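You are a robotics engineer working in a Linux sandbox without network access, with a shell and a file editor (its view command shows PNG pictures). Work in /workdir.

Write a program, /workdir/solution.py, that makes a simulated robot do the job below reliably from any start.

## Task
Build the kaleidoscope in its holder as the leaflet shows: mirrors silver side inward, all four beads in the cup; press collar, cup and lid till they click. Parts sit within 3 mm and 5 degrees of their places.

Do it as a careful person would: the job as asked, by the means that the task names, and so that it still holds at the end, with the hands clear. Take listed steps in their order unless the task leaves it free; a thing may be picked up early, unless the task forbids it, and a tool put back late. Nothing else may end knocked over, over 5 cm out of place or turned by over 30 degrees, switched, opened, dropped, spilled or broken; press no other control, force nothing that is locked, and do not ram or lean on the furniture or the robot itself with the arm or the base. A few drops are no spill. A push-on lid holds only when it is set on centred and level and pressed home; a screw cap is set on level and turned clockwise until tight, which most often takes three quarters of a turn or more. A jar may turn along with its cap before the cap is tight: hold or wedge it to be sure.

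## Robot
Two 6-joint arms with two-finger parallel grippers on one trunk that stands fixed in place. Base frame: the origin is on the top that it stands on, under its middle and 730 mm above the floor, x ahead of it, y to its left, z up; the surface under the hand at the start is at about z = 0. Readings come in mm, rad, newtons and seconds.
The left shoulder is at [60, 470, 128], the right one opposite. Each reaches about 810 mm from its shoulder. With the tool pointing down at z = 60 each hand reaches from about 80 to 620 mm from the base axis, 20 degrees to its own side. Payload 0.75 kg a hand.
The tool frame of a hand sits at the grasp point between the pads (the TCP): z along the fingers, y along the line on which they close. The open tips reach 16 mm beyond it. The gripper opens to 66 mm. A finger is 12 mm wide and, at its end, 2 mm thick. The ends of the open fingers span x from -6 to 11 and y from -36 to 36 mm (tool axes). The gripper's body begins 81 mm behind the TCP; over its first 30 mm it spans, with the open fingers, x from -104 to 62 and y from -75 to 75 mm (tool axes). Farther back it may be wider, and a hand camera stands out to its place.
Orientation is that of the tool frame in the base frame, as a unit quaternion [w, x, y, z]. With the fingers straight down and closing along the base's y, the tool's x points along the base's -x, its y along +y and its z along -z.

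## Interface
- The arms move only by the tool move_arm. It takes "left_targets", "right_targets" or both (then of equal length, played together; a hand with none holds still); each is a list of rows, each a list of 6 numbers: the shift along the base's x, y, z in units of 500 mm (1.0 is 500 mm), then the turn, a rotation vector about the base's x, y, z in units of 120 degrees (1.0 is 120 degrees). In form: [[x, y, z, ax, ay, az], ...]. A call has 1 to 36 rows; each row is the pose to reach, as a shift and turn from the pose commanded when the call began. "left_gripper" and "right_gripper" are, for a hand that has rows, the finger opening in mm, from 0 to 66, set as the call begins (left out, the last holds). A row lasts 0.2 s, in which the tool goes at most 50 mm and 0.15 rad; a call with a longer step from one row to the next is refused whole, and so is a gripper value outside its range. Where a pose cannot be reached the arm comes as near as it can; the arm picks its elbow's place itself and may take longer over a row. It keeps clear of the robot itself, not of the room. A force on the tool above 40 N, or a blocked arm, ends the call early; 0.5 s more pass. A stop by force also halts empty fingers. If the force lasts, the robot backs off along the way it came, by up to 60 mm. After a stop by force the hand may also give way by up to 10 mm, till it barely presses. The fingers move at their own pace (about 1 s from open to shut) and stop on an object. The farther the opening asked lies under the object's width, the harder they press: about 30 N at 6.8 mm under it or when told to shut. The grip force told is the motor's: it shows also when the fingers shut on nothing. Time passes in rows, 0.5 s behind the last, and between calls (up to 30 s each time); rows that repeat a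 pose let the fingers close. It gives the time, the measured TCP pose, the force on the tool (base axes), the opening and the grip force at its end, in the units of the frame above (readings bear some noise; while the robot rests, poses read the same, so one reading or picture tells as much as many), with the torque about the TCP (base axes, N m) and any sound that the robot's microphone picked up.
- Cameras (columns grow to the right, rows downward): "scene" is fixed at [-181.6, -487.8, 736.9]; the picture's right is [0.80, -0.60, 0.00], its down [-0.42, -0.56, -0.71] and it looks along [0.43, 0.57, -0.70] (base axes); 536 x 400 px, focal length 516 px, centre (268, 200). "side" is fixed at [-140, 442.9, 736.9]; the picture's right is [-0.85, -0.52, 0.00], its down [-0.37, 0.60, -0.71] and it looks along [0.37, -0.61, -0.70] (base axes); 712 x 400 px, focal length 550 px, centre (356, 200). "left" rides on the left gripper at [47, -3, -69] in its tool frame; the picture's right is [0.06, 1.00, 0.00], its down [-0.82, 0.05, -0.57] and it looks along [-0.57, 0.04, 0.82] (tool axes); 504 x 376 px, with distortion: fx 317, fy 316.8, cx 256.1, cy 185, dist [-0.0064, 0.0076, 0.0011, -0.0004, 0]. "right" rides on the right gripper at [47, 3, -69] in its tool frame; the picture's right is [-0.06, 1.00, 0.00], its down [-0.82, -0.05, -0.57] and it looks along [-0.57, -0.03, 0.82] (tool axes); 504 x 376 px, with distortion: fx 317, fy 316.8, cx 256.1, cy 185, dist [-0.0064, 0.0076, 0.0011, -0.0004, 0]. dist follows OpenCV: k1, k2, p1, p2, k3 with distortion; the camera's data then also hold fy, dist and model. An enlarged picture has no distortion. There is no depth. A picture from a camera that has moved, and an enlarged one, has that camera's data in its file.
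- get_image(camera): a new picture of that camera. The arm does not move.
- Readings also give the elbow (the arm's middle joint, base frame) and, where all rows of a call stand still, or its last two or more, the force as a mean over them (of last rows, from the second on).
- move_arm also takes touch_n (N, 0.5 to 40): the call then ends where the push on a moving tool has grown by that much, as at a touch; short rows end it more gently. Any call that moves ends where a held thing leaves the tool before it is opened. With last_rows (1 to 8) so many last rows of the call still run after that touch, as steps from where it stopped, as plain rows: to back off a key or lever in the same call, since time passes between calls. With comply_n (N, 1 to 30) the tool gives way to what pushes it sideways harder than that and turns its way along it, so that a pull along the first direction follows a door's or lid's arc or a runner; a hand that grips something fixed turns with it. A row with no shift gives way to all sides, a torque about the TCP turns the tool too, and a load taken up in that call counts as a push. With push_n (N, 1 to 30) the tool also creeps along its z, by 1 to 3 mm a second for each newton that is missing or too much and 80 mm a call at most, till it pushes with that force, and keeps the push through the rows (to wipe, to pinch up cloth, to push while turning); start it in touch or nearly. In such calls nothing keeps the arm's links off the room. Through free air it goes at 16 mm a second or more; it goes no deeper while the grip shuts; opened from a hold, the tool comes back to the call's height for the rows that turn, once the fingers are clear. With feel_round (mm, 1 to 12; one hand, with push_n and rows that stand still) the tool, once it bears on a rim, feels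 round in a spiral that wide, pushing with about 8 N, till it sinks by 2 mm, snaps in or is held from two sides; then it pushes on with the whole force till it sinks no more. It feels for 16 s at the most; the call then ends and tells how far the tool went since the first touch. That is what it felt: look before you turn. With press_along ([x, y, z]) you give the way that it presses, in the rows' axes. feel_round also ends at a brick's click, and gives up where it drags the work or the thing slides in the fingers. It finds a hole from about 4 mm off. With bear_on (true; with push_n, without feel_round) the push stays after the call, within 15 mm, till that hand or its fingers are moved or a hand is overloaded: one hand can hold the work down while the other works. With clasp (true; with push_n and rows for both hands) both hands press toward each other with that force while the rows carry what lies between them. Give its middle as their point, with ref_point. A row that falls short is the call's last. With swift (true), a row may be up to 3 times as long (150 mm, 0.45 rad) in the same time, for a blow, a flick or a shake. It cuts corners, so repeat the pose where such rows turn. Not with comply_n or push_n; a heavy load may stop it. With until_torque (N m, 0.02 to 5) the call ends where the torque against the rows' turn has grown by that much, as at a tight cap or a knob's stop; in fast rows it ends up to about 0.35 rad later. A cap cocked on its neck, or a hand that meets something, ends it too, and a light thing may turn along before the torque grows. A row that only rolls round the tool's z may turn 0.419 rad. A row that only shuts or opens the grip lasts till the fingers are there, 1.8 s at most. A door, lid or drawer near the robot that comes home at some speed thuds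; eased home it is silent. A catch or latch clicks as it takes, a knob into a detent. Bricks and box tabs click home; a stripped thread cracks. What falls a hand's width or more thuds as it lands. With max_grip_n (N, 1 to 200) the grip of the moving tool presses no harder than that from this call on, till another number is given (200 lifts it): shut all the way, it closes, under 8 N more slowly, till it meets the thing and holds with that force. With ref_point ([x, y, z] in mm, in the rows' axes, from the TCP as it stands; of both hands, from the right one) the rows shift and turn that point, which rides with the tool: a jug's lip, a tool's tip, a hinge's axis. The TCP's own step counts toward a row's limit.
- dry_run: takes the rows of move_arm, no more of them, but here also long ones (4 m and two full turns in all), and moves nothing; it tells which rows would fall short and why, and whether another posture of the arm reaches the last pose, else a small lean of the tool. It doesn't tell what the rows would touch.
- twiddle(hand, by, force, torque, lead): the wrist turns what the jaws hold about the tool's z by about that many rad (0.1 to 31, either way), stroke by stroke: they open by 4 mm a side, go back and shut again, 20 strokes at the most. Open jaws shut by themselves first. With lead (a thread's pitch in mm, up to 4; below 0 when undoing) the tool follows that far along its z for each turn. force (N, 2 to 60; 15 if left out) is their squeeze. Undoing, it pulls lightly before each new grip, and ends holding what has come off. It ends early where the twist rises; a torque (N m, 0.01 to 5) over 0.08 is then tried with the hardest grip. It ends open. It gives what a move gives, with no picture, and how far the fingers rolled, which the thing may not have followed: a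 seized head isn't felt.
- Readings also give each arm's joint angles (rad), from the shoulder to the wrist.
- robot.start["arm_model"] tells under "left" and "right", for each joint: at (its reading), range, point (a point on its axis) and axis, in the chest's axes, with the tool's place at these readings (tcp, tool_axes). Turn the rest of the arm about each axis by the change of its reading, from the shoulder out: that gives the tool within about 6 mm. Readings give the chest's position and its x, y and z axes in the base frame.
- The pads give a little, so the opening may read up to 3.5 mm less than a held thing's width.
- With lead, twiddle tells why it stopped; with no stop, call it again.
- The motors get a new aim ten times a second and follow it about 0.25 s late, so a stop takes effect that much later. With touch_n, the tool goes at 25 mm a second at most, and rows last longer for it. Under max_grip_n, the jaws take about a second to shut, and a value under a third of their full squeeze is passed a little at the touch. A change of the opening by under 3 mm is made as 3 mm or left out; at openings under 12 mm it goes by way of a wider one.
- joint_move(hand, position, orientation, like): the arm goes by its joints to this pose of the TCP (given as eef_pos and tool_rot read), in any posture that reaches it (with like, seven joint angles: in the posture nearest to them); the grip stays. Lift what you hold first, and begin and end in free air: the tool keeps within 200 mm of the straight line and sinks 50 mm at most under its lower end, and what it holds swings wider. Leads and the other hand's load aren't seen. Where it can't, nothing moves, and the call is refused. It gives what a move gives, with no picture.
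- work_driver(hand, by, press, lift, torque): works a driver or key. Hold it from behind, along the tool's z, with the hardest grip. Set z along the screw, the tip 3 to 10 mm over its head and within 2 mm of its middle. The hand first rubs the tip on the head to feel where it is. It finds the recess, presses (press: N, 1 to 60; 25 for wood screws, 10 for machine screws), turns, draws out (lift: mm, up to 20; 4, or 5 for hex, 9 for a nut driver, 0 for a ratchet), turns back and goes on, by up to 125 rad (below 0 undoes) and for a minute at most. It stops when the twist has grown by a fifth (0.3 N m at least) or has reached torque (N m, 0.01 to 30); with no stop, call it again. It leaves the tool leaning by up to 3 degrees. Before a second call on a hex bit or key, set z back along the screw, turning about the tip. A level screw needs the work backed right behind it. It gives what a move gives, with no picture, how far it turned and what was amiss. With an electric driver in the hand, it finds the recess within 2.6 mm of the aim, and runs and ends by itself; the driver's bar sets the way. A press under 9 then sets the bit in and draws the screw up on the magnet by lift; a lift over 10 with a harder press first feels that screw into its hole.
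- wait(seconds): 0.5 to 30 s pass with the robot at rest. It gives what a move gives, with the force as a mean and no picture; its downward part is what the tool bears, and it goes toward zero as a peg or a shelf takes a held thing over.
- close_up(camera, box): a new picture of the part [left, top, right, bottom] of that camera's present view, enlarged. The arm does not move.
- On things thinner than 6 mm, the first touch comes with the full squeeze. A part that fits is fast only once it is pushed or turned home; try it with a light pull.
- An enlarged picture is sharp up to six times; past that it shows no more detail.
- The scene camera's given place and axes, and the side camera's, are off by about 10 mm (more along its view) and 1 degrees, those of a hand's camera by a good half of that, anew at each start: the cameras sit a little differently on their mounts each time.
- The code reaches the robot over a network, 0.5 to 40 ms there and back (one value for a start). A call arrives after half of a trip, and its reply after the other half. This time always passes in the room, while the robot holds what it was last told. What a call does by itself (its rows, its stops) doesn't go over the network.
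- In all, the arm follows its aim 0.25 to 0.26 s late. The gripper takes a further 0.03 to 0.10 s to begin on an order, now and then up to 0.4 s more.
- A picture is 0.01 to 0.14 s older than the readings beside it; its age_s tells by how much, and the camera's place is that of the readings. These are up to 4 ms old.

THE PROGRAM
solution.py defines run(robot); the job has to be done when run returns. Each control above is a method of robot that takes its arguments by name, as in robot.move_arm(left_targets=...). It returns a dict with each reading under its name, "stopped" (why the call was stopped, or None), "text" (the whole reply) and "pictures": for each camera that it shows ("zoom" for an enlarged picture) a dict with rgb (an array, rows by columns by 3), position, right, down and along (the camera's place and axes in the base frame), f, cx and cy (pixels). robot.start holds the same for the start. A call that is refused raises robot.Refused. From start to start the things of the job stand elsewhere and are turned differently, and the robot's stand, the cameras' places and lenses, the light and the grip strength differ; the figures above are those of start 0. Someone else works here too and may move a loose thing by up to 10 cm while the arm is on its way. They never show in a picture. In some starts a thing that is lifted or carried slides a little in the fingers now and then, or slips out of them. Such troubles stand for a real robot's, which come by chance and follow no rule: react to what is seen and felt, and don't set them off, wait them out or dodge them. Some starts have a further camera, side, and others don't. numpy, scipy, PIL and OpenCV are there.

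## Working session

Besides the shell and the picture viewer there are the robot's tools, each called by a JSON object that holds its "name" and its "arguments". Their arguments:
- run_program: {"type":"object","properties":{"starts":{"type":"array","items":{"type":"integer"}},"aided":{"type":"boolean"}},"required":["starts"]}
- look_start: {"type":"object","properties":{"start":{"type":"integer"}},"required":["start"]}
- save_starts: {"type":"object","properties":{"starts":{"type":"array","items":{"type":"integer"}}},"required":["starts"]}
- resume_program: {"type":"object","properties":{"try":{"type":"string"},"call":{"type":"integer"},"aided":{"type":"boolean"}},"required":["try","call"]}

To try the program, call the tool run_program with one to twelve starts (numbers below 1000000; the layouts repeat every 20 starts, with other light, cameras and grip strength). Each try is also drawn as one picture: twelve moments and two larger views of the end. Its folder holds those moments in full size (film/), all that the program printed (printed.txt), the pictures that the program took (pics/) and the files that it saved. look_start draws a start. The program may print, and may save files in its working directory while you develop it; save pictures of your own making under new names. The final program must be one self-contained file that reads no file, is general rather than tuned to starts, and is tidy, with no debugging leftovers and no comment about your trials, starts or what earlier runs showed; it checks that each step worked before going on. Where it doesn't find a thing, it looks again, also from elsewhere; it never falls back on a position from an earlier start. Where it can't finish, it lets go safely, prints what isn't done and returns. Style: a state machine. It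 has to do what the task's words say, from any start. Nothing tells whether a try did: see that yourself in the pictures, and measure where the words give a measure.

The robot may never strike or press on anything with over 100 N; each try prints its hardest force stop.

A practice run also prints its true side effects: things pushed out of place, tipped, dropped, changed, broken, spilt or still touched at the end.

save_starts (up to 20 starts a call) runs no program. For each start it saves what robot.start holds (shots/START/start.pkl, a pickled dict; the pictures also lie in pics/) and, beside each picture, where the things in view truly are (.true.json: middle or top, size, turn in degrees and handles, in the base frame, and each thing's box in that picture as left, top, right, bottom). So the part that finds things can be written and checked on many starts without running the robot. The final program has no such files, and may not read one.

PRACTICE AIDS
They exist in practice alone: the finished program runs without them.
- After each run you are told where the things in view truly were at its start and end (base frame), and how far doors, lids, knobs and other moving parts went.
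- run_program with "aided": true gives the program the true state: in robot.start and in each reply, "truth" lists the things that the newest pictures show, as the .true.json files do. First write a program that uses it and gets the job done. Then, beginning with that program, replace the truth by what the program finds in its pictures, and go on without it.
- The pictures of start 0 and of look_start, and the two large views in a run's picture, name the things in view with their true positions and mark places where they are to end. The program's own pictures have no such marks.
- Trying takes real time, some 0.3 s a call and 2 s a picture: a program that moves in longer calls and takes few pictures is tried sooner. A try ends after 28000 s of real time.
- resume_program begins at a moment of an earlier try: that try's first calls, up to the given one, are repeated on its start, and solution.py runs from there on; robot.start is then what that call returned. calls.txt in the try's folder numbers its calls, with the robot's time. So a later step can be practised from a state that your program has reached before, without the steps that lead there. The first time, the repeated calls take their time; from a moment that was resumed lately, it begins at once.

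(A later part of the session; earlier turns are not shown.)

View /workdir/pics/m.png

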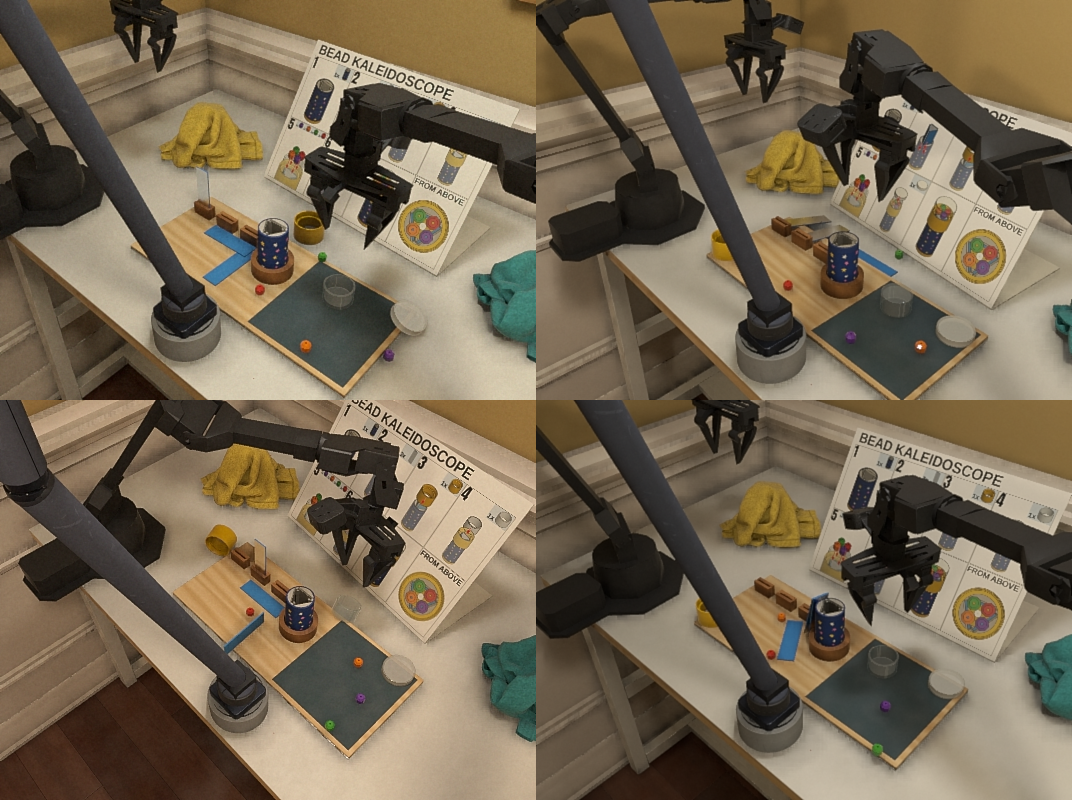

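```bash
cd /workdir && wc -l src/*.py && cat build.py && cat src/a_geometry.py src/b_edges.py
```

```text
   86 src/a_geometry.py
  246 src/b_edges.py
  158 src/c_kit.py
  339 src/d_arm.py
  247 src/e_parts.py
  141 src/f_plan.py
  465 src/g_job.py
   15 src/h_run.py
 1697 total
import glob,sys
parts=sorted(glob.glob('/workdir/src/[a-y]_*.py'))+sys.argv[1:]
open('/workdir/solution.py','w').write(''.join(open(f).read() for f in parts))
compile(open('/workdir/solution.py').read(),'solution.py','exec')
print('built',len(open('/workdir/solution.py').readlines()),'lines')
"""Builds the bead kaleidoscope: mirrors, collar, cup, beads, lid.

The arms' readings are off by degrees, so every picture of a hand camera is fitted to a model of
the kit. Those fits train a model of each arm's true pose, and all fine moves are aimed with it.
Lengths are in mm, angles in rad, and a pose is a 4 x 4 matrix.
"""
import copy
import itertools
from collections import namedtuple

import cv2
import numpy as np
from scipy.spatial.transform import Rotation

X, Y, Z = np.eye(3)
DEG = np.pi / 180


# ---------------------------------------------------------------- geometry

def unit(v):
    v = np.asarray(v, float)
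    return v / np.maximum(np.linalg.norm(v, axis=-1, keepdims=True), 1e-12)


def rot(vector):
    return cv2.Rodrigues(np.array(vector, float))[0]


def rotvec(matrix):
    return Rotation.from_matrix(matrix).as_rotvec()


def pose(position=(0, 0, 0), rotation=np.eye(3)):
    out = np.eye(4)
    out[:3, :3], out[:3, 3] = rotation, position
    return out


def inv(a):
    return pose(-a[:3, :3].T @ a[:3, 3], a[:3, :3].T)


def carry(a, points):
    return np.asarray(points, float) @ a[:3, :3].T + a[:3, 3]


def shifted(a, shift):
    return pose(a[:3, 3] + shift, a[:3, :3])


def nudged(a, step):
    """The pose after a shift and a turn about its own origin, both in the outer axes."""
    return pose(a[:3, 3] + step[:3], rot(step[3:6]) @ a[:3, :3])


def gap(a, b):
    """The step that nudges b to a."""
    return np.r_[a[:3, 3] - b[:3, 3], rotvec(a[:3, :3] @ b[:3, :3].T)]


def swing(a, b):
    """The least rotation that takes direction a to direction b."""
    axis = np.cross(unit(a), unit(b))
    return rot(unit(axis) * np.arctan2(np.linalg.norm(axis), unit(a) @ unit(b)))


def angle_between(a, b):
    return float(np.arccos(np.clip(unit(a) @ unit(b), -1, 1)))


def heading(angle):
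    angle = np.asarray(angle, float)
    return np.stack([np.cos(angle), np.sin(angle), 0 * angle], -1)


def weights(shift, turn):
    """Information matrix of a pose known to that many mm and rad (one number or three each)."""
    return np.diag(1 / np.r_[np.broadcast_to(shift, 3), np.broadcast_to(turn, 3)] ** 2.0)


def moved_weights(info, offset):
    """The same information about a pose whose origin lies that far from the present one."""
    slope = np.eye(6)
    slope[:3, 3:] = np.cross(offset, np.eye(3)).T
    return slope.T @ info @ slope


# ---------------------------------------------------------------- fitting edge models to pictures

# Samples of a model's edges: place, direction, a vector across the edge, and the least change of
# log colour that is expected across it (a direction in RGB, zero for any change).
Edges = namedtuple("Edges", "point along across colour tag")
Fit = namedtuple("Fit", "pose info found share error")

BLUER = np.array([-1.0, 0.0, 1.0])
BRIGHTER = np.ones(3) / 3
ANY = np.zeros(3)


def join(parts):
    return Edges(*(np.concatenate(column) for column in zip(*parts)))


def pick(edges, keep):
    return Edges(*(column[keep] for column in edges))


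def make_edges(point, along, across, colour, tag):
    spread = [np.broadcast_to(np.asarray(v, float), point.shape) for v in (along, across, colour)]
    return Edges(point, *spread, np.full(len(point), tag))


def line(a, b, across, colour=ANY, step=4.0, tag=0):
    a, b = np.asarray(a, float), np.asarray(b, float)
    count = max(2, int(np.linalg.norm(b - a) / step))
    share = (np.arange(count)[:, None] + 0.5) / count
    return make_edges(a + share * (b - a), unit(b - a), across, colour, tag)


def ring(radius, z, colour=ANY, count=72, tag=0):
    out = heading((np.arange(count) + 0.5) * 2 * np.pi / count)
    return make_edges(radius * out + z * Z, np.cross(Z, out), out, colour, tag)


def faces_eye(edges, eye):
    return np.sum((eye - edges.point) * edges.across, 1) > 0


def cylinder_outline(radius, low, high, eye, colour=ANY, count=72, step=3.0, tag=0):
    """The outline of an upright cylinder seen from above: far top rim, near foot and flanks."""
    top, foot = ring(radius, high, colour, count, tag), ring(radius, low, colour, count, tag + 1)
    parts = [pick(top, ~faces_eye(top, eye)), pick(foot, faces_eye(foot, eye))]
    distance = np.hypot(eye[0], eye[1])
    if distance > 1.15 * radius:
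        for side in (-1, 1):
            out = heading(np.arctan2(eye[1], eye[0]) + side * np.arccos(radius / distance))
            parts.append(line(radius * out + low * Z, radius * out + high * Z, out, colour, step, tag + 2))
    return join(parts)


def box_outline(low, high, eye, colour, count=24, blank=None):
    """The border of a box's faces that the eye sees; the face with the normal blank does not count."""
    middle, half = (np.asarray(high, float) + low) / 2, (np.asarray(high, float) - low) / 2
    normals = np.r_[np.eye(3), -np.eye(3)]
    shown = [(eye - middle) @ n > half @ np.abs(n) and not np.array_equal(n, blank) for n in normals]
    parts = []
    for face, face_shown in zip(normals, shown):
        for beside, beside_shown in zip(normals, shown):
            if face_shown and not beside_shown and face @ beside == 0:
                centre, along = middle + half * (face + beside), half * np.cross(face, beside)
                if along.any():
                    parts.append(line(centre - along, centre + along, beside, colour, max(0.6, 2 * np.linalg.norm(along) / count)))
    return join(parts)


def behind_cylinder(points, eye, centre, radius, low, high):
    """Which points an upright cylinder hides from the eye."""
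    ray = eye - points
    rise = np.where(np.abs(ray[:, 2]) < 1e-6, 1e-6, ray[:, 2])
    ends = np.sort([(low - points[:, 2]) / rise, (high - points[:, 2]) / rise], 0).clip(0, 1)
    start = points[:, :2] - np.asarray(centre)[:2]
    nearest = -np.sum(start * ray[:, :2], 1) / np.maximum(np.sum(ray[:, :2] ** 2, 1), 1e-9)
    passing = start + nearest.clip(*ends)[:, None] * ray[:, :2]
    return (ends[1] > ends[0]) & (np.linalg.norm(passing, axis=1) < radius)


def behind_box(points, eye, low, high):
    ray = eye - points
    ray = np.where(np.abs(ray) < 1e-6, 1e-6, ray)
    ends = np.sort([(np.asarray(low) - points) / ray, (np.asarray(high) - points) / ray], 0)
    return np.maximum(ends[0].max(1), 0) < np.minimum(ends[1].min(1), 1)


class View:
    """A picture without distortion, and the pose of its camera (x right, y down, z along)."""

    def __init__(self, picture):
        rgb = picture["rgb"]
        self.f, self.cx, self.cy = picture["f"], picture["cx"], picture["cy"]
        if picture.get("dist") is not None:
            lens = np.array([[self.f, 0, self.cx], [0, picture["fy"], self.cy], [0, 0, 1]])
            ideal = np.array([[self.f, 0, self.cx], [0, self.f, self.cy], [0, 0, 1]])
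            maps = cv2.initUndistortRectifyMap(lens, np.array(picture["dist"]), None, ideal,
                                               rgb.shape[1::-1], cv2.CV_32FC1)
            rgb = cv2.remap(rgb, *maps, cv2.INTER_LINEAR, borderMode=cv2.BORDER_REPLICATE)
        self.rgb = rgb.astype(np.float32)
        self.height, self.width = rgb.shape[:2]
        axes = np.array([picture[k] for k in ("right", "down", "along")]).T
        self.pose = pose(picture["position"], Rotation.from_matrix(axes).as_matrix())
        self.free = np.ones(rgb.shape[:2], np.uint8)

    def pixels(self, local):
        """Pixels of points given in the camera's axes; a pixel's middle has whole numbers."""
        depth = np.maximum(local[..., 2:], 1.0)
        return self.f * local[..., :2] / depth + (self.cx - 0.5, self.cy - 0.5)

    def project(self, points):
        return self.pixels(carry(inv(self.pose), points))

    def rays(self, pixels):
        flat = (np.asarray(pixels, float) - (self.cx - 0.5, self.cy - 0.5)) / self.f
        return unit(np.concatenate([flat, np.ones_like(flat[..., :1])], -1)) @ self.pose[:3, :3].T

    def on_level(self, pixels, z):
        rays = self.rays(pixels)
        return self.pose[:3, 3] + rays * (z - self.pose[2, 3]) / np.minimum(rays[..., 2:], -1e-3)

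    def sees(self, pixels, margin=3):
        u, v = pixels[..., 0], pixels[..., 1]
        inside = (u > margin) & (u < self.width - 1 - margin) & (v > margin) & (v < self.height - 1 - margin)
        rows, columns = v.clip(0, self.height - 1).astype(int), u.clip(0, self.width - 1).astype(int)
        return inside & (self.free[rows, columns] > 0)


def sample(image, pixels):
    flat = np.asarray(pixels, np.float32).reshape(-1, pixels.shape[-2], 2)
    out = [cv2.remap(image, some, None, cv2.INTER_LINEAR, borderMode=cv2.BORDER_REPLICATE)
           for some in np.array_split(flat, len(flat) // 30000 + 1)]
    return np.concatenate(out).reshape(pixels.shape[:-1] + image.shape[2:])


def log_colour(rgb):
    return np.log(np.maximum(rgb, 0) + 12)


def edges_in_view(model, place, view):
    """The model's edge samples that the view shows, with their pixels and normals there."""
    local = inv(view.pose) @ place
    edges = model(inv(local)[:3, 3])
    points = carry(local, edges.point)
    pixels = view.pixels(points)
    along = view.pixels(carry(local, edges.point + 0.1 * edges.along)) - pixels
    across = view.pixels(carry(local, edges.point + 0.1 * edges.across)) - pixels
    normals = unit(along)[:, ::-1] * (1, -1)
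    normals *= np.where(np.sum(normals * across, 1) < 0, -1, 1)[:, None]
    keep = (points[:, 2] > 15) & view.sees(pixels) & (np.linalg.norm(along, axis=1) * points[:, 2] > 0.015 * view.f)
    return pick(edges, keep), pixels[keep], normals[keep]


def edge_candidates(view, edges, pixels, normals, reach, contrast, most=4):
    """Offsets along each normal, in pixels, of the steps in the picture that may be that edge."""
    reach = int(np.ceil(reach)) + 4
    offsets = np.arange(-reach, reach + 1.0)
    beside = np.arange(-3, 4.0)[:, None, None, None] * (normals[:, ::-1] * (1, -1))[:, None]
    spots = pixels[:, None] + offsets[:, None] * normals[:, None]
    profile = sample(view.rgb, spots + beside).mean(0)
    slope = np.zeros_like(profile)
    slope[:, 2:-2] = (2 * (profile[:, 3:-1] - profile[:, 1:-3]) + profile[:, 4:] - profile[:, :-4]) / 3
    size = np.linalg.norm(slope, axis=2) / np.sqrt(3)
    change = log_colour(profile[:, 6:] + profile[:, 5:-1]) - log_colour(profile[:, :-6] + profile[:, 1:-5])
    fitting = np.where(edges.colour.any(1)[:, None], np.sum(change * edges.colour[:, None], 2), 1.0)
    middle, before, after = size[:, 3:-3], size[:, 2:-4], size[:, 4:-2]
    peak = (middle > before) & (middle >= after) & (middle > contrast) & (fitting > 0.012 * contrast)
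    peak &= view.sees(spots[:, 3:-3])
    strength = np.where(peak, np.sqrt(middle) * np.minimum(fitting, 0.3), 0)
    where = offsets[3:-3] + 0.5 * (before - after) / np.minimum(before - 2 * middle + after, -1e-6)
    best = np.argsort(-strength, 1)[:, :most]
    strength = np.take_along_axis(strength, best, 1)
    return np.take_along_axis(where, best, 1), strength / np.maximum(strength[:, :1], 1e-9)


def edge_rows(view, place, points, normals):
    """Each sample's pixel position along its normal, and its slope with a nudge of the pose."""
    arms = points @ place[:3, :3].T
    local = carry(inv(view.pose), arms + place[:3, 3])
    pull = np.c_[normals, -np.sum(normals * local[:, :2], 1) / local[:, 2]] * view.f / local[:, 2:]
    pull = pull @ view.pose[:3, :3].T
    return np.sum(view.pixels(local) * normals, 1), np.c_[pull, np.cross(arms, pull)]


def fit_pose(model, views, guess, prior, reaches=(8, 3), contrast=6.0, anchor=None):
    """The pose at which a model's edges lie best on those of the views.

    model gives the edges seen from an eye in its own axes; prior is the information on anchor.
    """
    place, anchor = guess, guess if anchor is None else anchor
    info, misses = prior, np.zeros(0)
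    for reach in reaches:
        seen = []
        for view in views:
            edges, pixels, normals = edges_in_view(model, place, view)
            if len(pixels):
                offsets, strength = edge_candidates(view, edges, pixels, normals, reach, contrast)
                seen.append((view, edges.point, normals, offsets + np.sum(pixels * normals, 1)[:, None], strength))
        if not seen:
            return Fit(place, prior, 0, 0.0, np.inf)
        for blur in np.geomspace(reach / 2, max(0.6, reach / 5), 5):
            info, pull, misses = prior.copy(), prior @ gap(anchor, place), []
            for view, points, normals, targets, strength in seen:
                at, rows = edge_rows(view, place, points, normals)
                off = targets - at[:, None]
                belief = strength * np.exp(-0.5 * (off / blur) ** 2)
                belief /= belief.sum(1, keepdims=True) + 0.03
                scale = 1 / max(blur, 1.0) ** 2
                info += scale * rows.T @ (rows * belief.sum(1)[:, None])
                pull += scale * rows.T @ np.sum(belief * off, 1)
                misses.append(np.where(strength > 0, np.abs(off), np.inf).min(1))
            place = nudged(place, np.linalg.solve(info, pull))
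    misses = np.concatenate(misses)
    close = misses[misses < 1.2]
    error = float(np.sqrt(np.mean(close ** 2))) if len(close) else np.inf
    return Fit(place, info - prior, len(close), len(close) / len(misses), error)


def slope_maps(view, blur):
    """The slopes of log colour to the right and downward."""
    smooth = log_colour(cv2.GaussianBlur(view.rgb, (0, 0), blur))
    return [cv2.Sobel(smooth, cv2.CV_32F, *order, scale=blur * 2.5 / 8) for order in ((1, 0), (0, 1))]


def aim_candidates(model, place, view, span, twist, count=3):
    """Turns of the camera, up to span across its view and twist about it, that match the model best."""
    edges, pixels, normals = edges_in_view(model, place, view)
    if len(pixels) < 20:
        return []
    keep = np.unique(np.linspace(0, len(pixels) - 1, 220).astype(int))
    edges, normals = pick(edges, keep), normals[keep]
    local = carry(inv(view.pose) @ place, edges.point)
    across = np.arange(-span, span + 1e-6, 3.0 / view.f)
    turns = np.stack(np.meshgrid(across, across, np.arange(-twist, twist + 1e-6, 1.25 * DEG)), -1).reshape(-1, 3)
    maps, scores = slope_maps(view, 2.5), []
    for some in np.array_split(turns, len(turns) // 2000 + 1):
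        spots = view.pixels(np.einsum("tij,nj->tni", Rotation.from_rotvec(some).as_matrix(), local))
        change = sum(np.einsum("tnc,nc->tn", sample(m, spots), edges.colour * normals[:, [k]]) for k, m in enumerate(maps))
        scores.append(np.sum(change.clip(-0.1, 0.3) * view.sees(spots), 1))
    scores, out = np.concatenate(scores), []
    for _ in range(count):
        best = turns[np.argmax(scores)]
        out.append(view.pose @ pose(rotation=rot(-best)))
        scores[np.linalg.norm((turns - best) * (1, 1, 0.4), axis=1) < 12 / view.f] = -np.inf
    return out
```

```bash
cd /workdir && cat src/c_kit.py src/d_arm.py
```

```text
# ---------------------------------------------------------------- the kit
# Kit axes: the origin is on the table under the holder, z is up and the mirror stands lie toward +y.

BOARD_LOW, BOARD_HIGH = np.array([-120.0, -230.0, 0.0]), np.array([80.0, 230.0, 12.0])
MAT_LOW, MAT_HIGH = np.array([-112.5, -222.7, 12.0]), np.array([72.6, -46.4, 12.15])
BOARD_TOP = BOARD_HIGH[2]
HOLDER_RADIUS, HOLDER_TOP = 36.25, 38.0
TUBE_RADIUS, TUBE_BORE, TUBE_TOP = 25.15, 22.55, 103.9
STANDS = [np.array([30.0, y, BOARD_TOP]) for y in (75, 135, 195)]
STAND_LOW, STAND_HIGH = np.array([-8.5, -20.3, 0.0]), np.array([8.5, 20.3, 20.4])
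AREA_LOW, AREA_HIGH = np.array([-240.0, -380.0]), np.array([260.0, 380.0])

# Leaflet axes: the origin is in the middle of its foot, x runs to the reader's right and y up the sheet.
LEAFLET_LEAN = rot(Y * -60 * DEG) @ rot(Z * -90 * DEG)
LEAFLET_HALF_WIDTH, LEAFLET_LENGTH = 211.0, 308.0
DRAWINGS = [(-174, -128.5, 160, 227), (-67, -32.5, 157, 205), (35, 67, 157, 232), (138.5, 166, 157, 185),
            (-183, -119.5, 12, 42), (-63.5, -36, 22, 52), (31.5, 71, 27, 72)]


def rectangle_sides(low, high):
    corners = np.array([[low[0], low[1], 0], [high[0], low[1], 0], [high[0], high[1], 0], [low[0], high[1], 0]])
    return zip(corners, np.roll(corners, -1, 0), (-Y, X, Y, -X))


def behind_kit(points, eye):
    hidden = behind_cylinder(points, eye, (0, 0), HOLDER_RADIUS + 1, 0, HOLDER_TOP + 1)
    hidden |= behind_cylinder(points, eye, (0, 0), TUBE_RADIUS + 1, 0, TUBE_TOP + 0.5)
    for stand in STANDS:
        hidden |= behind_box(points, eye, stand + STAND_LOW, stand + STAND_HIGH + 2 * Z)
    return hidden


def tube_edges(eye):
    outline = cylinder_outline(TUBE_RADIUS, HOLDER_TOP + 4, TUBE_TOP, eye, -BLUER)
    return join([pick(outline, outline.tag != 1), ring(TUBE_BORE, TUBE_TOP, BLUER)])


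def kit_edges(eye, capped=False):
    """Board, mat, stands, holder and tube; a capped tube does not show its rim."""
    parts = []
    for a, b, out in rectangle_sides(BOARD_LOW, BOARD_HIGH):
        near = (eye - a) @ out > 0
        parts.append(line(a + BOARD_TOP * Z, b + BOARD_TOP * Z, out, -BRIGHTER if near else BLUER - 0.3 * Z, 5))
        if near:
            parts.append(line(a, b, out, BLUER, 8))
    for a, b, out in rectangle_sides(MAT_LOW, MAT_HIGH):
        parts.append(line(a + Z * MAT_HIGH[2], b + Z * MAT_HIGH[2], out, (BRIGHTER - BLUER) / 3, 4))
    for stand in STANDS:
        outline = box_outline(stand + STAND_LOW, stand + STAND_HIGH, eye, BRIGHTER, 8)
        parts.append(pick(outline, outline.point[:, 2] < BOARD_TOP + STAND_HIGH[2] - 0.1))
    flat = join(parts)
    hidden = behind_cylinder(flat.point, eye, (0, 0), HOLDER_RADIUS + 2, 0, HOLDER_TOP + 2)
    for stand in STANDS:
        hidden |= behind_box(flat.point, eye, stand + STAND_LOW + 0.2, stand + STAND_HIGH - 0.2)
    low = join([pick(flat, ~hidden), cylinder_outline(HOLDER_RADIUS, BOARD_TOP, HOLDER_TOP, eye, BRIGHTER)])
    low = pick(low, ~behind_cylinder(low.point, eye, (0, 0), TUBE_RADIUS + 2, 0, TUBE_TOP + 2))
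    edges = join([low, tube_edges(eye)])
    if capped:
        edges = pick(edges, ~behind_cylinder(edges.point, eye, (0, 0), 30, 86, 150))
    return edges


def centred_on_tube(view):
    """The camera's pose, shifted across its line of sight till the tube, which has some play, is at its place."""
    sight = np.r_[unit(view.pose[:3, 3] - TUBE_TOP * Z), 0, 0, 0]
    fit = fit_pose(tube_edges, [view], np.eye(4), weights(1, 0.02 * DEG) + 1e3 * np.outer(sight, sight), (6, 3, 2))
    return inv(fit.pose) @ view.pose if fit.share > 0.5 else view.pose


def leaflet_edges(eye):
    """The leaflet's foot, the flanks of its drawings and its round view from above."""
    parts = [line((u, low, 0), (u, high, 0), side * X, BRIGHTER, 1.5)
             for *flanks, low, high in DRAWINGS for u, side in zip(flanks, (-1, 1))]
    circle = ring(45.5, 0, BRIGHTER, 120)
    return join(parts + [line((-210, 4.5, 0), (210, 4.5, 0), -Y, -BRIGHTER), circle._replace(point=circle.point + (152.5, 69.5, 0))])


def grid(low, high, step):
    return np.stack(np.meshgrid(np.arange(low[0], high[0], step), np.arange(low[1], high[1], step)), -1).reshape(-1, 2)


def search_table(model, view, spots, turns, prior):
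    """The best fit of a thing that stands at one of these spots of the table, in one of these turns."""
    places, found = np.pad(spots, ((0, 0), (0, 1))), []
    eye, middle = view.pose[:3, 3] - places.mean(0), len(places) // 2
    maps = slope_maps(view, max(2.0, 5.0 * view.f / np.linalg.norm(eye)))
    for turn in turns:
        edges = model(eye @ turn)
        edges = pick(edges, np.arange(len(edges.point)) % 6 == 0)
        points = places[:, None] + edges.point @ turn.T
        pixels = view.project(points)
        along = unit(view.project(points[middle] + edges.along @ turn.T) - pixels[middle])
        across = view.project(points[middle] + edges.across @ turn.T) - pixels[middle]
        normals = along[:, ::-1] * (1, -1)
        normals *= np.sign(np.sum(normals * across, 1))[:, None]
        change = sum(np.einsum("tnc,nc->tn", sample(m, pixels), edges.colour * normals[:, [k]]) for k, m in enumerate(maps))
        scores = np.sum(change.clip(-0.05, 0.3) * view.sees(pixels), 1)
        found.append((scores.max(), pose(places[scores.argmax()], turn)))
    found.sort(key=lambda item: -item[0])
    return max((fit_pose(model, [view], guess, prior, (12, 6, 3)) for _, guess in found[:5]), key=lambda fit: fit.found)


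def search_kit(view):
    """Fits the kit in a view in the base frame."""
    turns = [rot(Z * yaw) for yaw in np.arange(-180, 180, 3) * DEG]
    return search_table(kit_edges, view, grid((90, -240), (420, 241), 8.0), turns,
                        weights((30, 30, 12), np.array([1.5, 1.5, 5]) * DEG))


def search_leaflet(view):
    """Fits the leaflet in a view in kit axes."""
    turns = [rot(Z * yaw) @ LEAFLET_LEAN for yaw in np.arange(-30, 31, 2) * DEG]
    return search_table(leaflet_edges, view, grid((110, -150), (340, 151), 6.0), turns,
                        weights((30, 30, 0.5), np.array([0.3, 0.3, 5]) * DEG))


# ---------------------------------------------------------------- the hand
# Tip axes: the tool's axes, with the origin midway between the ends of the fingers.

TIP = pose((3.1, 0, 16))
FINGER_OUTER = np.array([4.92, 1.8, 0.14]), np.array([0.2, 0.444, -1])
FINGER_INNER = np.array([-4.92, -0.09, -0.1]), np.array([-0.363, 0.102, -1])


def finger_corners(opening, side, outer, inner):
    """A finger's outline: back along its outer edge, the two corners of its end, back along its inner edge."""
    corners = [FINGER_OUTER[0] + outer * FINGER_OUTER[1], FINGER_OUTER[0], FINGER_OUTER[0] * (1, 0, 1),
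               FINGER_INNER[0], FINGER_INNER[0] + inner * FINGER_INNER[1]]
    return (np.array(corners) + Y * opening / 2) * (1, side, 1)


def finger_edges(opening):
    parts = []
    for side in (-1, 1):
        a, b, c, d, e = finger_corners(opening, side, 36, 50)
        parts += [line(a, b + 0.04 * (a - b), X, BRIGHTER, 1.0),
                  line(c + 0.1 * (d - c), d + 0.1 * (c - d), -side * Y, BRIGHTER, 0.4),
                  line(d + 0.06 * (e - d), e, -side * Y, BRIGHTER, 1.3)]
    return join(parts)


def fit_mount(views, opening, nominal):
    """The camera's true pose in tip axes, from the fingers, which stay dark in all views."""
    view = copy.copy(views[0])
    view.rgb, view.pose, view.free = np.max([v.rgb for v in views], 0), nominal, np.ones_like(view.free)
    edges = finger_edges(opening)
    shown, _, normals = edges_in_view(lambda eye: edges, np.eye(4), view)
    across, deep = np.arange(-15, 15.1, 0.75), np.arange(-24, 24.1, 1.5)
    shifts = np.stack(np.meshgrid(across, across, deep), -1).reshape(-1, 3) @ nominal[:3, :3].T
    maps, scores = [m.mean(2) for m in slope_maps(view, 2.0)], []
    for some in np.array_split(shifts, 8):
        spots = view.project(some[:, None] + shown.point[::3])
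        scores.append(sum(sample(m, spots) * normals[::3, k] for k, m in enumerate(maps)).clip(-0.1, 0.5).sum(1))
    guess = pose(shifts[np.concatenate(scores).argmax()])
    fit = fit_pose(lambda eye: edges, [view], guess, weights(20, 0.5 * DEG), (6, 3, 2), anchor=np.eye(4))
    return inv(fit.pose) @ nominal, fit


# ---------------------------------------------------------------- one arm

JOINTS = [0, 1, 3, 4, 5, 6]
FRICTION_BAND = np.array([2.0, 10.5, 6.5, 2.8, 4.0, 3.5]) * 1e-3
SAG_PER_LEVER = np.array([0, -35, -28, 0, 0, 0]) * 1e-6
ELBOW_LIMIT = 535.0
PRESS_FORCES = (9, 14, 18, 22, 26, 30)
ROW_UNITS = np.repeat([500, 120 * DEG], 3)


class Stopped(Exception):
    """A move ended early, or could not be made."""


class Chain:
    """The arm as its motors read it, in the base frame."""

    def __init__(self, start, hand):
        model = start["arm_model"][hand]
        chest = pose(start["chest position"], np.array(start["chest axes"]).T)
        self.home = np.array(model["at"])[JOINTS]
        self.limits = np.array(model["range"])[JOINTS]
        self.points = carry(chest, np.array(model["point"])[JOINTS])
        self.axes = unit(np.array(model["axis"])[JOINTS] @ chest[:3, :3].T)
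        self.tool = chest @ pose(model["tcp"], Rotation.from_matrix(np.array(model["tool_axes"]).T).as_matrix())

    def forward(self, joints, end=np.eye(4)):
        """The pose of a frame fixed to the tool, and its slope with the joints."""
        link, axes, points = np.eye(4), np.empty((6, 3)), np.empty((6, 3))
        for j, (axis, point) in enumerate(zip(self.axes, self.points)):
            axes[j], points[j] = link[:3, :3] @ axis, link[:3, :3] @ point + link[:3, 3]
            turn = rot(axis * (joints[j] - self.home[j]))
            link = link @ pose(point - turn @ point, turn)
        place = link @ self.tool @ end
        return place, np.r_[np.cross(axes, place[:3, 3] - points).T, axes.T]

    def elbow(self, joints):
        point = self.points[2]
        for j in (1, 0):
            point = self.points[j] + rot(self.axes[j] * (joints[j] - self.home[j])) @ (point - self.points[j])
        return point


def solve_joints(forward, target, joints):
    """Newton's method; None where the target is out of reach."""
    scale = np.array([1, 1, 1, 200, 200, 200.0])
    for _ in range(40):
        place, slope = forward(joints)
        miss, slope = gap(target, place) * scale, slope * scale[:, None]
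        if np.abs(miss).max() < 0.02:
            return joints
        step = np.linalg.solve(slope.T @ slope + 4 * np.eye(6), slope.T @ miss)
        joints = joints + step * min(1, 0.5 / np.abs(step).max())
    return None


class TrueArm:
    """Where the fingertips truly are in kit axes, learnt from pictures.

    The terms are the stand's pose, the tip's pose on the wrist, and each joint's offset, sag and
    gain. What they leave over is taken as a smooth function of the joints.
    """

    SPREAD = np.r_[[20] * 3, np.array([1, 1, 4]) * DEG, [1.5] * 3, [0.4 * DEG] * 3,
                   [2.5 * DEG] * 6, [0.7 * DEG] * 6, [0.4 * DEG] * 6]
    REST = np.r_[[0.4] * 3, [0.12 * DEG] * 3] ** 2
    NOISE = np.r_[[0.12] * 3, [0.04 * DEG] * 3] ** 2
    REST_RANGE = np.array([0.25, 0.25, 0.4, 0.3, 0.4, 1.0])

    def __init__(self, chain, stand):
        self.chain, self.stand = chain, stand
        self.terms = np.zeros(30)
        self.seen, self.rest = [], np.zeros((0, 6))

    def base(self):
        return nudged(self.stand, self.terms[:6])

    def by_terms(self, joints):
        """The tip's pose, and its slopes with the joints and with the terms."""
        _, _, offset, sag, gain = self.terms.reshape(5, 6)
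        lever, travel = self.chain.forward(joints)[1][2] / 300, joints - self.chain.home
        base = self.base()
        place, slope = self.chain.forward(joints + offset + sag * lever + gain * travel, nudged(TIP, self.terms[6:12]))
        place, slope = base @ place, np.kron(np.eye(2), base[:3, :3]) @ slope
        by_stand = np.eye(6)
        by_stand[:3, 3:] = np.cross(np.eye(3), place[:3, 3] - base[:3, 3]).T
        return place, slope, np.c_[by_stand, np.kron(np.eye(2), place[:3, :3]), slope, slope * lever, slope * travel]

    def elbow(self, joints):
        return carry(self.base(), self.chain.elbow(joints + self.terms[12:18]))

    def likeness(self, joints):
        known = np.array([seen[0] for seen in self.seen]).reshape(-1, 6)
        return np.exp(-0.5 * np.sum(((known - joints) / self.REST_RANGE) ** 2, 1))

    def forward(self, joints):
        place, slope, _ = self.by_terms(joints)
        return nudged(place, self.likeness(joints) @ self.rest), slope

    def learn(self, joints, place, info, doubt):
        spread = np.linalg.inv(info + weights(30, 0.1)) + np.diag(self.NOISE) * doubt ** 2
        self.seen = self.seen[:8] + self.seen[8:][-50:] + [(joints, place, spread)]
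        together = np.kron([self.likeness(seen[0]) for seen in self.seen], np.diag(self.REST))
        for k, seen in enumerate(self.seen):
            together[6 * k:6 * k + 6, 6 * k:6 * k + 6] += seen[2]
        trust = np.linalg.inv(together)
        for _ in range(3 if len(self.seen) < 6 else 1):
            guesses = [self.by_terms(seen[0]) for seen in self.seen]
            miss = np.concatenate([gap(seen[1], guess[0]) for seen, guess in zip(self.seen, guesses)])
            slope = np.concatenate([guess[2] for guess in guesses])
            step = np.linalg.solve(slope.T @ trust @ slope + np.diag(self.SPREAD ** -2.0),
                                   slope.T @ trust @ miss - self.terms / self.SPREAD ** 2)
            self.terms = self.terms + step
        self.rest = (trust @ (miss - slope @ step)).reshape(-1, 6) * self.REST


class Arm:
    """Moves one hand to true poses of its fingertips, against the friction of the joints."""

    def __init__(self, robot, hand):
        self.robot, self.hand = robot, hand
        self.chain = Chain(robot.start, hand)
        self.side = np.sign(self.chain.points[0][1])
        self.true = TrueArm(self.chain, np.eye(4))
        self.clicked = False
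        self.read(robot.start)
        self.command = self.chain.forward(self.joints)[0]
        self.lag = np.zeros(6)
        self.mount = inv(self.command @ TIP) @ View(robot.start["pictures"][hand]).pose

    def read(self, reply):
        self.reply = reply
        joints = np.array(reply[self.hand + "_joint angles"])[JOINTS]
        place, slope = self.chain.forward(joints)
        miss = reply[self.hand + "_eef_pos"] - place[:3, 3]
        self.joints = joints + np.linalg.solve(slope[:3].T @ slope[:3] + 300.0 ** 2 * np.eye(6), slope[:3].T @ miss)
        self.opening = reply[self.hand + "_gripper_width"]
        self.clicked |= any(sound in str(reply.get("heard")) for sound in ("snap", "click"))

    def tip(self):
        return self.true.forward(self.joints)[0]

    def posture_for(self, target, least_bend=0.4):
        """Joints that put the tip there, with the elbow up and the wrist not flipped, or None."""
        local = inv(self.true.base()) @ target
        wrist = local[:3, 3] - 216 * local[:3, 2] - self.chain.points[0]
        out = self.chain.points[4] - self.chain.points[0]
        seed = np.array([0, 0.4, 1.2, 0, 1.55, 0])
        seed[0] = self.chain.home[0] + self.chain.axes[0][2] * np.angle(complex(*wrist[:2]) / complex(*out[:2]))
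        place, slope = self.chain.forward(seed)
        seed[5] = np.clip(Rotation.from_matrix(place[:3, :3].T @ local[:3, :3]).as_euler("ZYX")[0]
                          * np.sign(slope[3:, 5] @ place[:3, 2]), -3, 3)
        joints = solve_joints(self.true.forward, target, seed)
        if joints is None:
            return None
        joints[5] = (joints[5] + np.pi) % (2 * np.pi) - np.pi
        inside = np.all(joints > self.chain.limits[:, 0] + 0.08) and np.all(joints < self.chain.limits[:, 1] - 0.08)
        bent = joints[2] > least_bend and joints[4] > 0.25
        return joints if inside and bent and self.true.elbow(joints)[1] < ELBOW_LIMIT else None

    def send(self, places, hold=1, **options):
        """Plays commanded poses of the TCP, split into calls."""
        dense, last = [], self.command
        for place in places:
            step = gap(place, last)
            count = int(max(np.linalg.norm(step[:3]) / 45, np.linalg.norm(step[3:]) / 0.14)) + 1
            dense += [nudged(last, step * k / count) for k in range(1, count + 1)]
            last = place
        dense += [last] * hold
        while dense:
            steps = [gap(place, self.command) for place in dense[:36]]
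            count = next((k for k, step in enumerate(steps) if np.linalg.norm(step[3:]) > 2), len(steps))
            rows = [(step / ROW_UNITS).tolist() for step in steps[:count]]
            reply = self.robot.move_arm(**{self.hand + "_targets": rows}, **options)
            self.command, dense = dense[count - 1], dense[count:]
            self.read(reply)
            if reply["stopped"] or "out of reach" in reply["text"]:
                self.command = self.chain.forward(self.joints)[0]
                raise Stopped(reply["stopped"] or "a row fell short")

    def may_follow(self, postures):
        """Whether the robot, which keeps clear of itself, would go through these postures."""
        rows, turn = [], np.zeros(3)
        for joints in postures[::-(len(postures) // 36 + 1)][::-1]:
            step = gap(self.chain.forward(joints - self.rest_offset(joints))[0], self.command)
            other_way = step[3:] - 2 * np.pi * unit(step[3:])
            turn = other_way if np.linalg.norm(other_way - turn) < np.linalg.norm(step[3:] - turn) else step[3:]
            rows.append((np.r_[step[:3], turn] / ROW_UNITS).tolist())
        return "fall short" not in self.robot.dry_run(**{self.hand + "_targets": rows})["text"]

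    def relax(self):
        """Commands the pose where the arm is, so that it presses on nothing, as a whole pose."""
        self.command = self.chain.forward(self.joints - self.rest_offset(self.joints))[0]
        self.anchor()

    def anchor(self):
        """Gives the present command anew as a whole pose, so that later rows start from a known one."""
        turn = Rotation.from_matrix(self.command[:3, :3]).as_quat()
        self.read(self.robot.joint_move(hand=self.hand, position=self.command[:3, 3].tolist(),
                                        orientation=np.roll(turn, 1).tolist(), like=self.reply[self.hand + "_joint angles"]))

    def rest_offset(self, joints):
        """How far from their command the joints would rest without friction."""
        return self.lag + SAG_PER_LEVER * self.chain.forward(joints)[1][2]

    def commanded_joints(self):
        joints = solve_joints(self.chain.forward, self.command, self.joints)
        return self.joints - self.rest_offset(self.joints) if joints is None else joints

    def follow(self, postures):
        """Goes through the postures, leading each joint by its friction."""
        places, last = [], self.joints
        lead, way, run = self.commanded_joints() + self.rest_offset(last) - last, np.zeros(6), np.zeros(6)
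        for joints in postures:
            step = joints - last
            run = np.where(run * step < 0, 0, run) + step
            way = np.where(np.abs(run) > 0.3 * FRICTION_BAND, np.sign(run), way)
            lead = np.where(way != 0, way * FRICTION_BAND, lead.clip(-FRICTION_BAND, FRICTION_BAND))
            places.append(self.chain.forward(joints - self.rest_offset(joints) + lead)[0])
            last = joints
        self.send(places)
        self.lag = (self.lag + 0.35 * (self.joints - last).clip(-0.006, 0.006)).clip(-0.01, 0.01)

    def line_to(self, target, step=12.0):
        start = self.tip()
        whole = gap(target, start)
        count = int(max(np.linalg.norm(whole[:3]) / step, np.linalg.norm(whole[3:]) / 0.1)) + 1
        postures = [self.joints]
        for k in range(1, count + 1):
            postures.append(solve_joints(self.true.forward, nudged(start, whole * k / count), postures[-1]))
            if postures[-1] is None:
                raise Stopped("out of reach")
        self.follow(postures[1:])

    def rise_to(self, height, step=12.0):
        """Goes straight up till the tip is seen to be that high."""
        for _ in range(3):
            if self.tip()[2, 3] > height - 3:
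                return
            self.line_to(shifted(self.tip(), (height - self.tip()[2, 3]) * Z), step)
        if self.tip()[2, 3] < height - 6:
            raise Stopped("the hand does not come up")

    def sweep(self, first, last):
        """Postures that take the tip straight from one posture to the other, while the joints turn evenly."""
        start, end = (self.true.forward(joints)[0][:3, 3] for joints in (first, last))
        count = int(max(np.linalg.norm(end - start) / 30, np.abs(last - first).max() / 0.13)) + 1
        postures = []
        for share in np.arange(1, count + 1) / count:
            joints = first + share * (last - first)
            place = pose(start + share * (end - start), self.true.forward(joints)[0][:3, :3])
            straight = solve_joints(self.true.forward, place, joints)
            postures.append(joints if straight is None or straight[2] < 0.4 else straight)
        return postures

    def sweep_to(self, goal):
        self.follow(self.sweep(self.joints, goal))

    def settle(self, target, point, way, tolerance, rounds=12):
        """Brings a point of the hand in line with its place in the target, by the waist and the wrist alone."""
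        across = np.eye(3) - np.outer(way, way)
        for _ in range(rounds):
            place, slope = self.true.forward(self.joints)
            miss = across @ (carry(target, point) - carry(place, point))
            if np.linalg.norm(miss) < tolerance:
                return
            slope = across @ (slope[:3] + np.cross(slope[3:].T, place[:3, :3] @ point).T)
            step = np.zeros(6)
            step[[0, 4]] = np.linalg.lstsq(slope[:, [0, 4]], miss, rcond=None)[0]
            self.follow([self.joints + 0.8 * step.clip(-0.03, 0.03)])

    def grip(self, opening):
        self.send([self.command], hold=5, **{self.hand + "_gripper": float(opening)})

    def press_down(self, lowest):
        """Presses ever harder till something clicks or the tip sinks to that height, then eases off."""
        down = self.chain.forward(self.joints)[0][:3, :3] @ self.tip()[:3, :3].T @ -Z
        for force in PRESS_FORCES:
            if self.clicked or self.tip()[2, 3] < lowest:
                break
            try:
                self.send([self.command], hold=7, push_n=force, press_along=down.tolist())
            except Stopped:
                break
        self.relax()

    def picture(self, middle=None, size=None):
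        """A view from the hand's camera; with a middle and a size in mm, a close-up of that spot."""
        camera = self.tip() @ self.mount
        if middle is None:
            view = View(self.robot.get_image(camera=self.hand)["pictures"][self.hand])
        else:
            whole = View(self.robot.start["pictures"][self.hand])
            whole.pose = camera
            shape = np.array([whole.width, whole.height], float)
            half = shape * np.clip(size * whole.f / carry(inv(camera), middle)[2] / whole.height, 1 / 6, 1) / 2
            centre = np.clip(whole.project(middle), half, shape - half)
            box = np.r_[centre - half, centre + half].round().tolist()
            view = View(self.robot.close_up(camera=self.hand, box=box)["pictures"]["zoom"])
        view.joints, view.opening = self.joints, self.opening
        self.place_view(view)
        return view

    def place_view(self, view, margin=0.7):
        """Gives a view of this hand its pose in kit axes, and masks the fingers in it."""
        view.pose, view.free = self.mount, np.ones_like(view.free)
        for side in (-1, 1):
            corners = finger_corners(view.opening, side, 36, 62)
            corners += margin * np.array([[1, 0, 1], [1, 0, 1], [1, -side, 1], [0, -side, 0], [0, -side, 0]])
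            outline = view.project(np.r_[corners, [corners[-1] + 150 * side * Y, corners[0] + 150 * side * Y]])
            cv2.fillPoly(view.free, [outline.round().astype(np.int32)], 0)
        view.pose = self.true.forward(view.joints)[0] @ self.mount

    def learn_from(self, view, capped=False):
        """Fits the kit in a view of this hand, and so corrects the view's pose and the arm's model."""
        def model(eye):
            return kit_edges(eye, capped)

        def attempt(camera, prior, reaches):
            view.pose = camera
            fit = fit_pose(model, [view], np.eye(4), prior, reaches)
            return fit, inv(fit.pose) @ camera

        expected, trained = view.pose, len(self.true.seen) >= 3
        tries = [attempt(expected, weights(3, 0.7 * DEG), (7, 3))] if trained else []
        if not trained or tries[0][0].share < 0.55:
            view.pose = expected
            aims = aim_candidates(model, np.eye(4), view, (3 if self.true.seen else 10) * DEG, 5 * DEG)
            tries += [attempt(aim, weights(30, 5 * DEG), (14, 7, 3)) for aim in aims]
        fit, camera = max(tries, key=lambda item: item[0].found, default=(None, None))
        view.pose = expected
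        if fit is None or fit.found < 60 or fit.share < 0.5:
            return None
        tip = camera @ inv(self.mount)
        self.true.learn(view.joints, tip, moved_weights(fit.info, tip[:3, 3]) / 0.6 ** 2, 1 + 60 * max(0, 0.78 - fit.share))
        view.pose = self.true.forward(view.joints)[0] @ self.mount
        return fit
```

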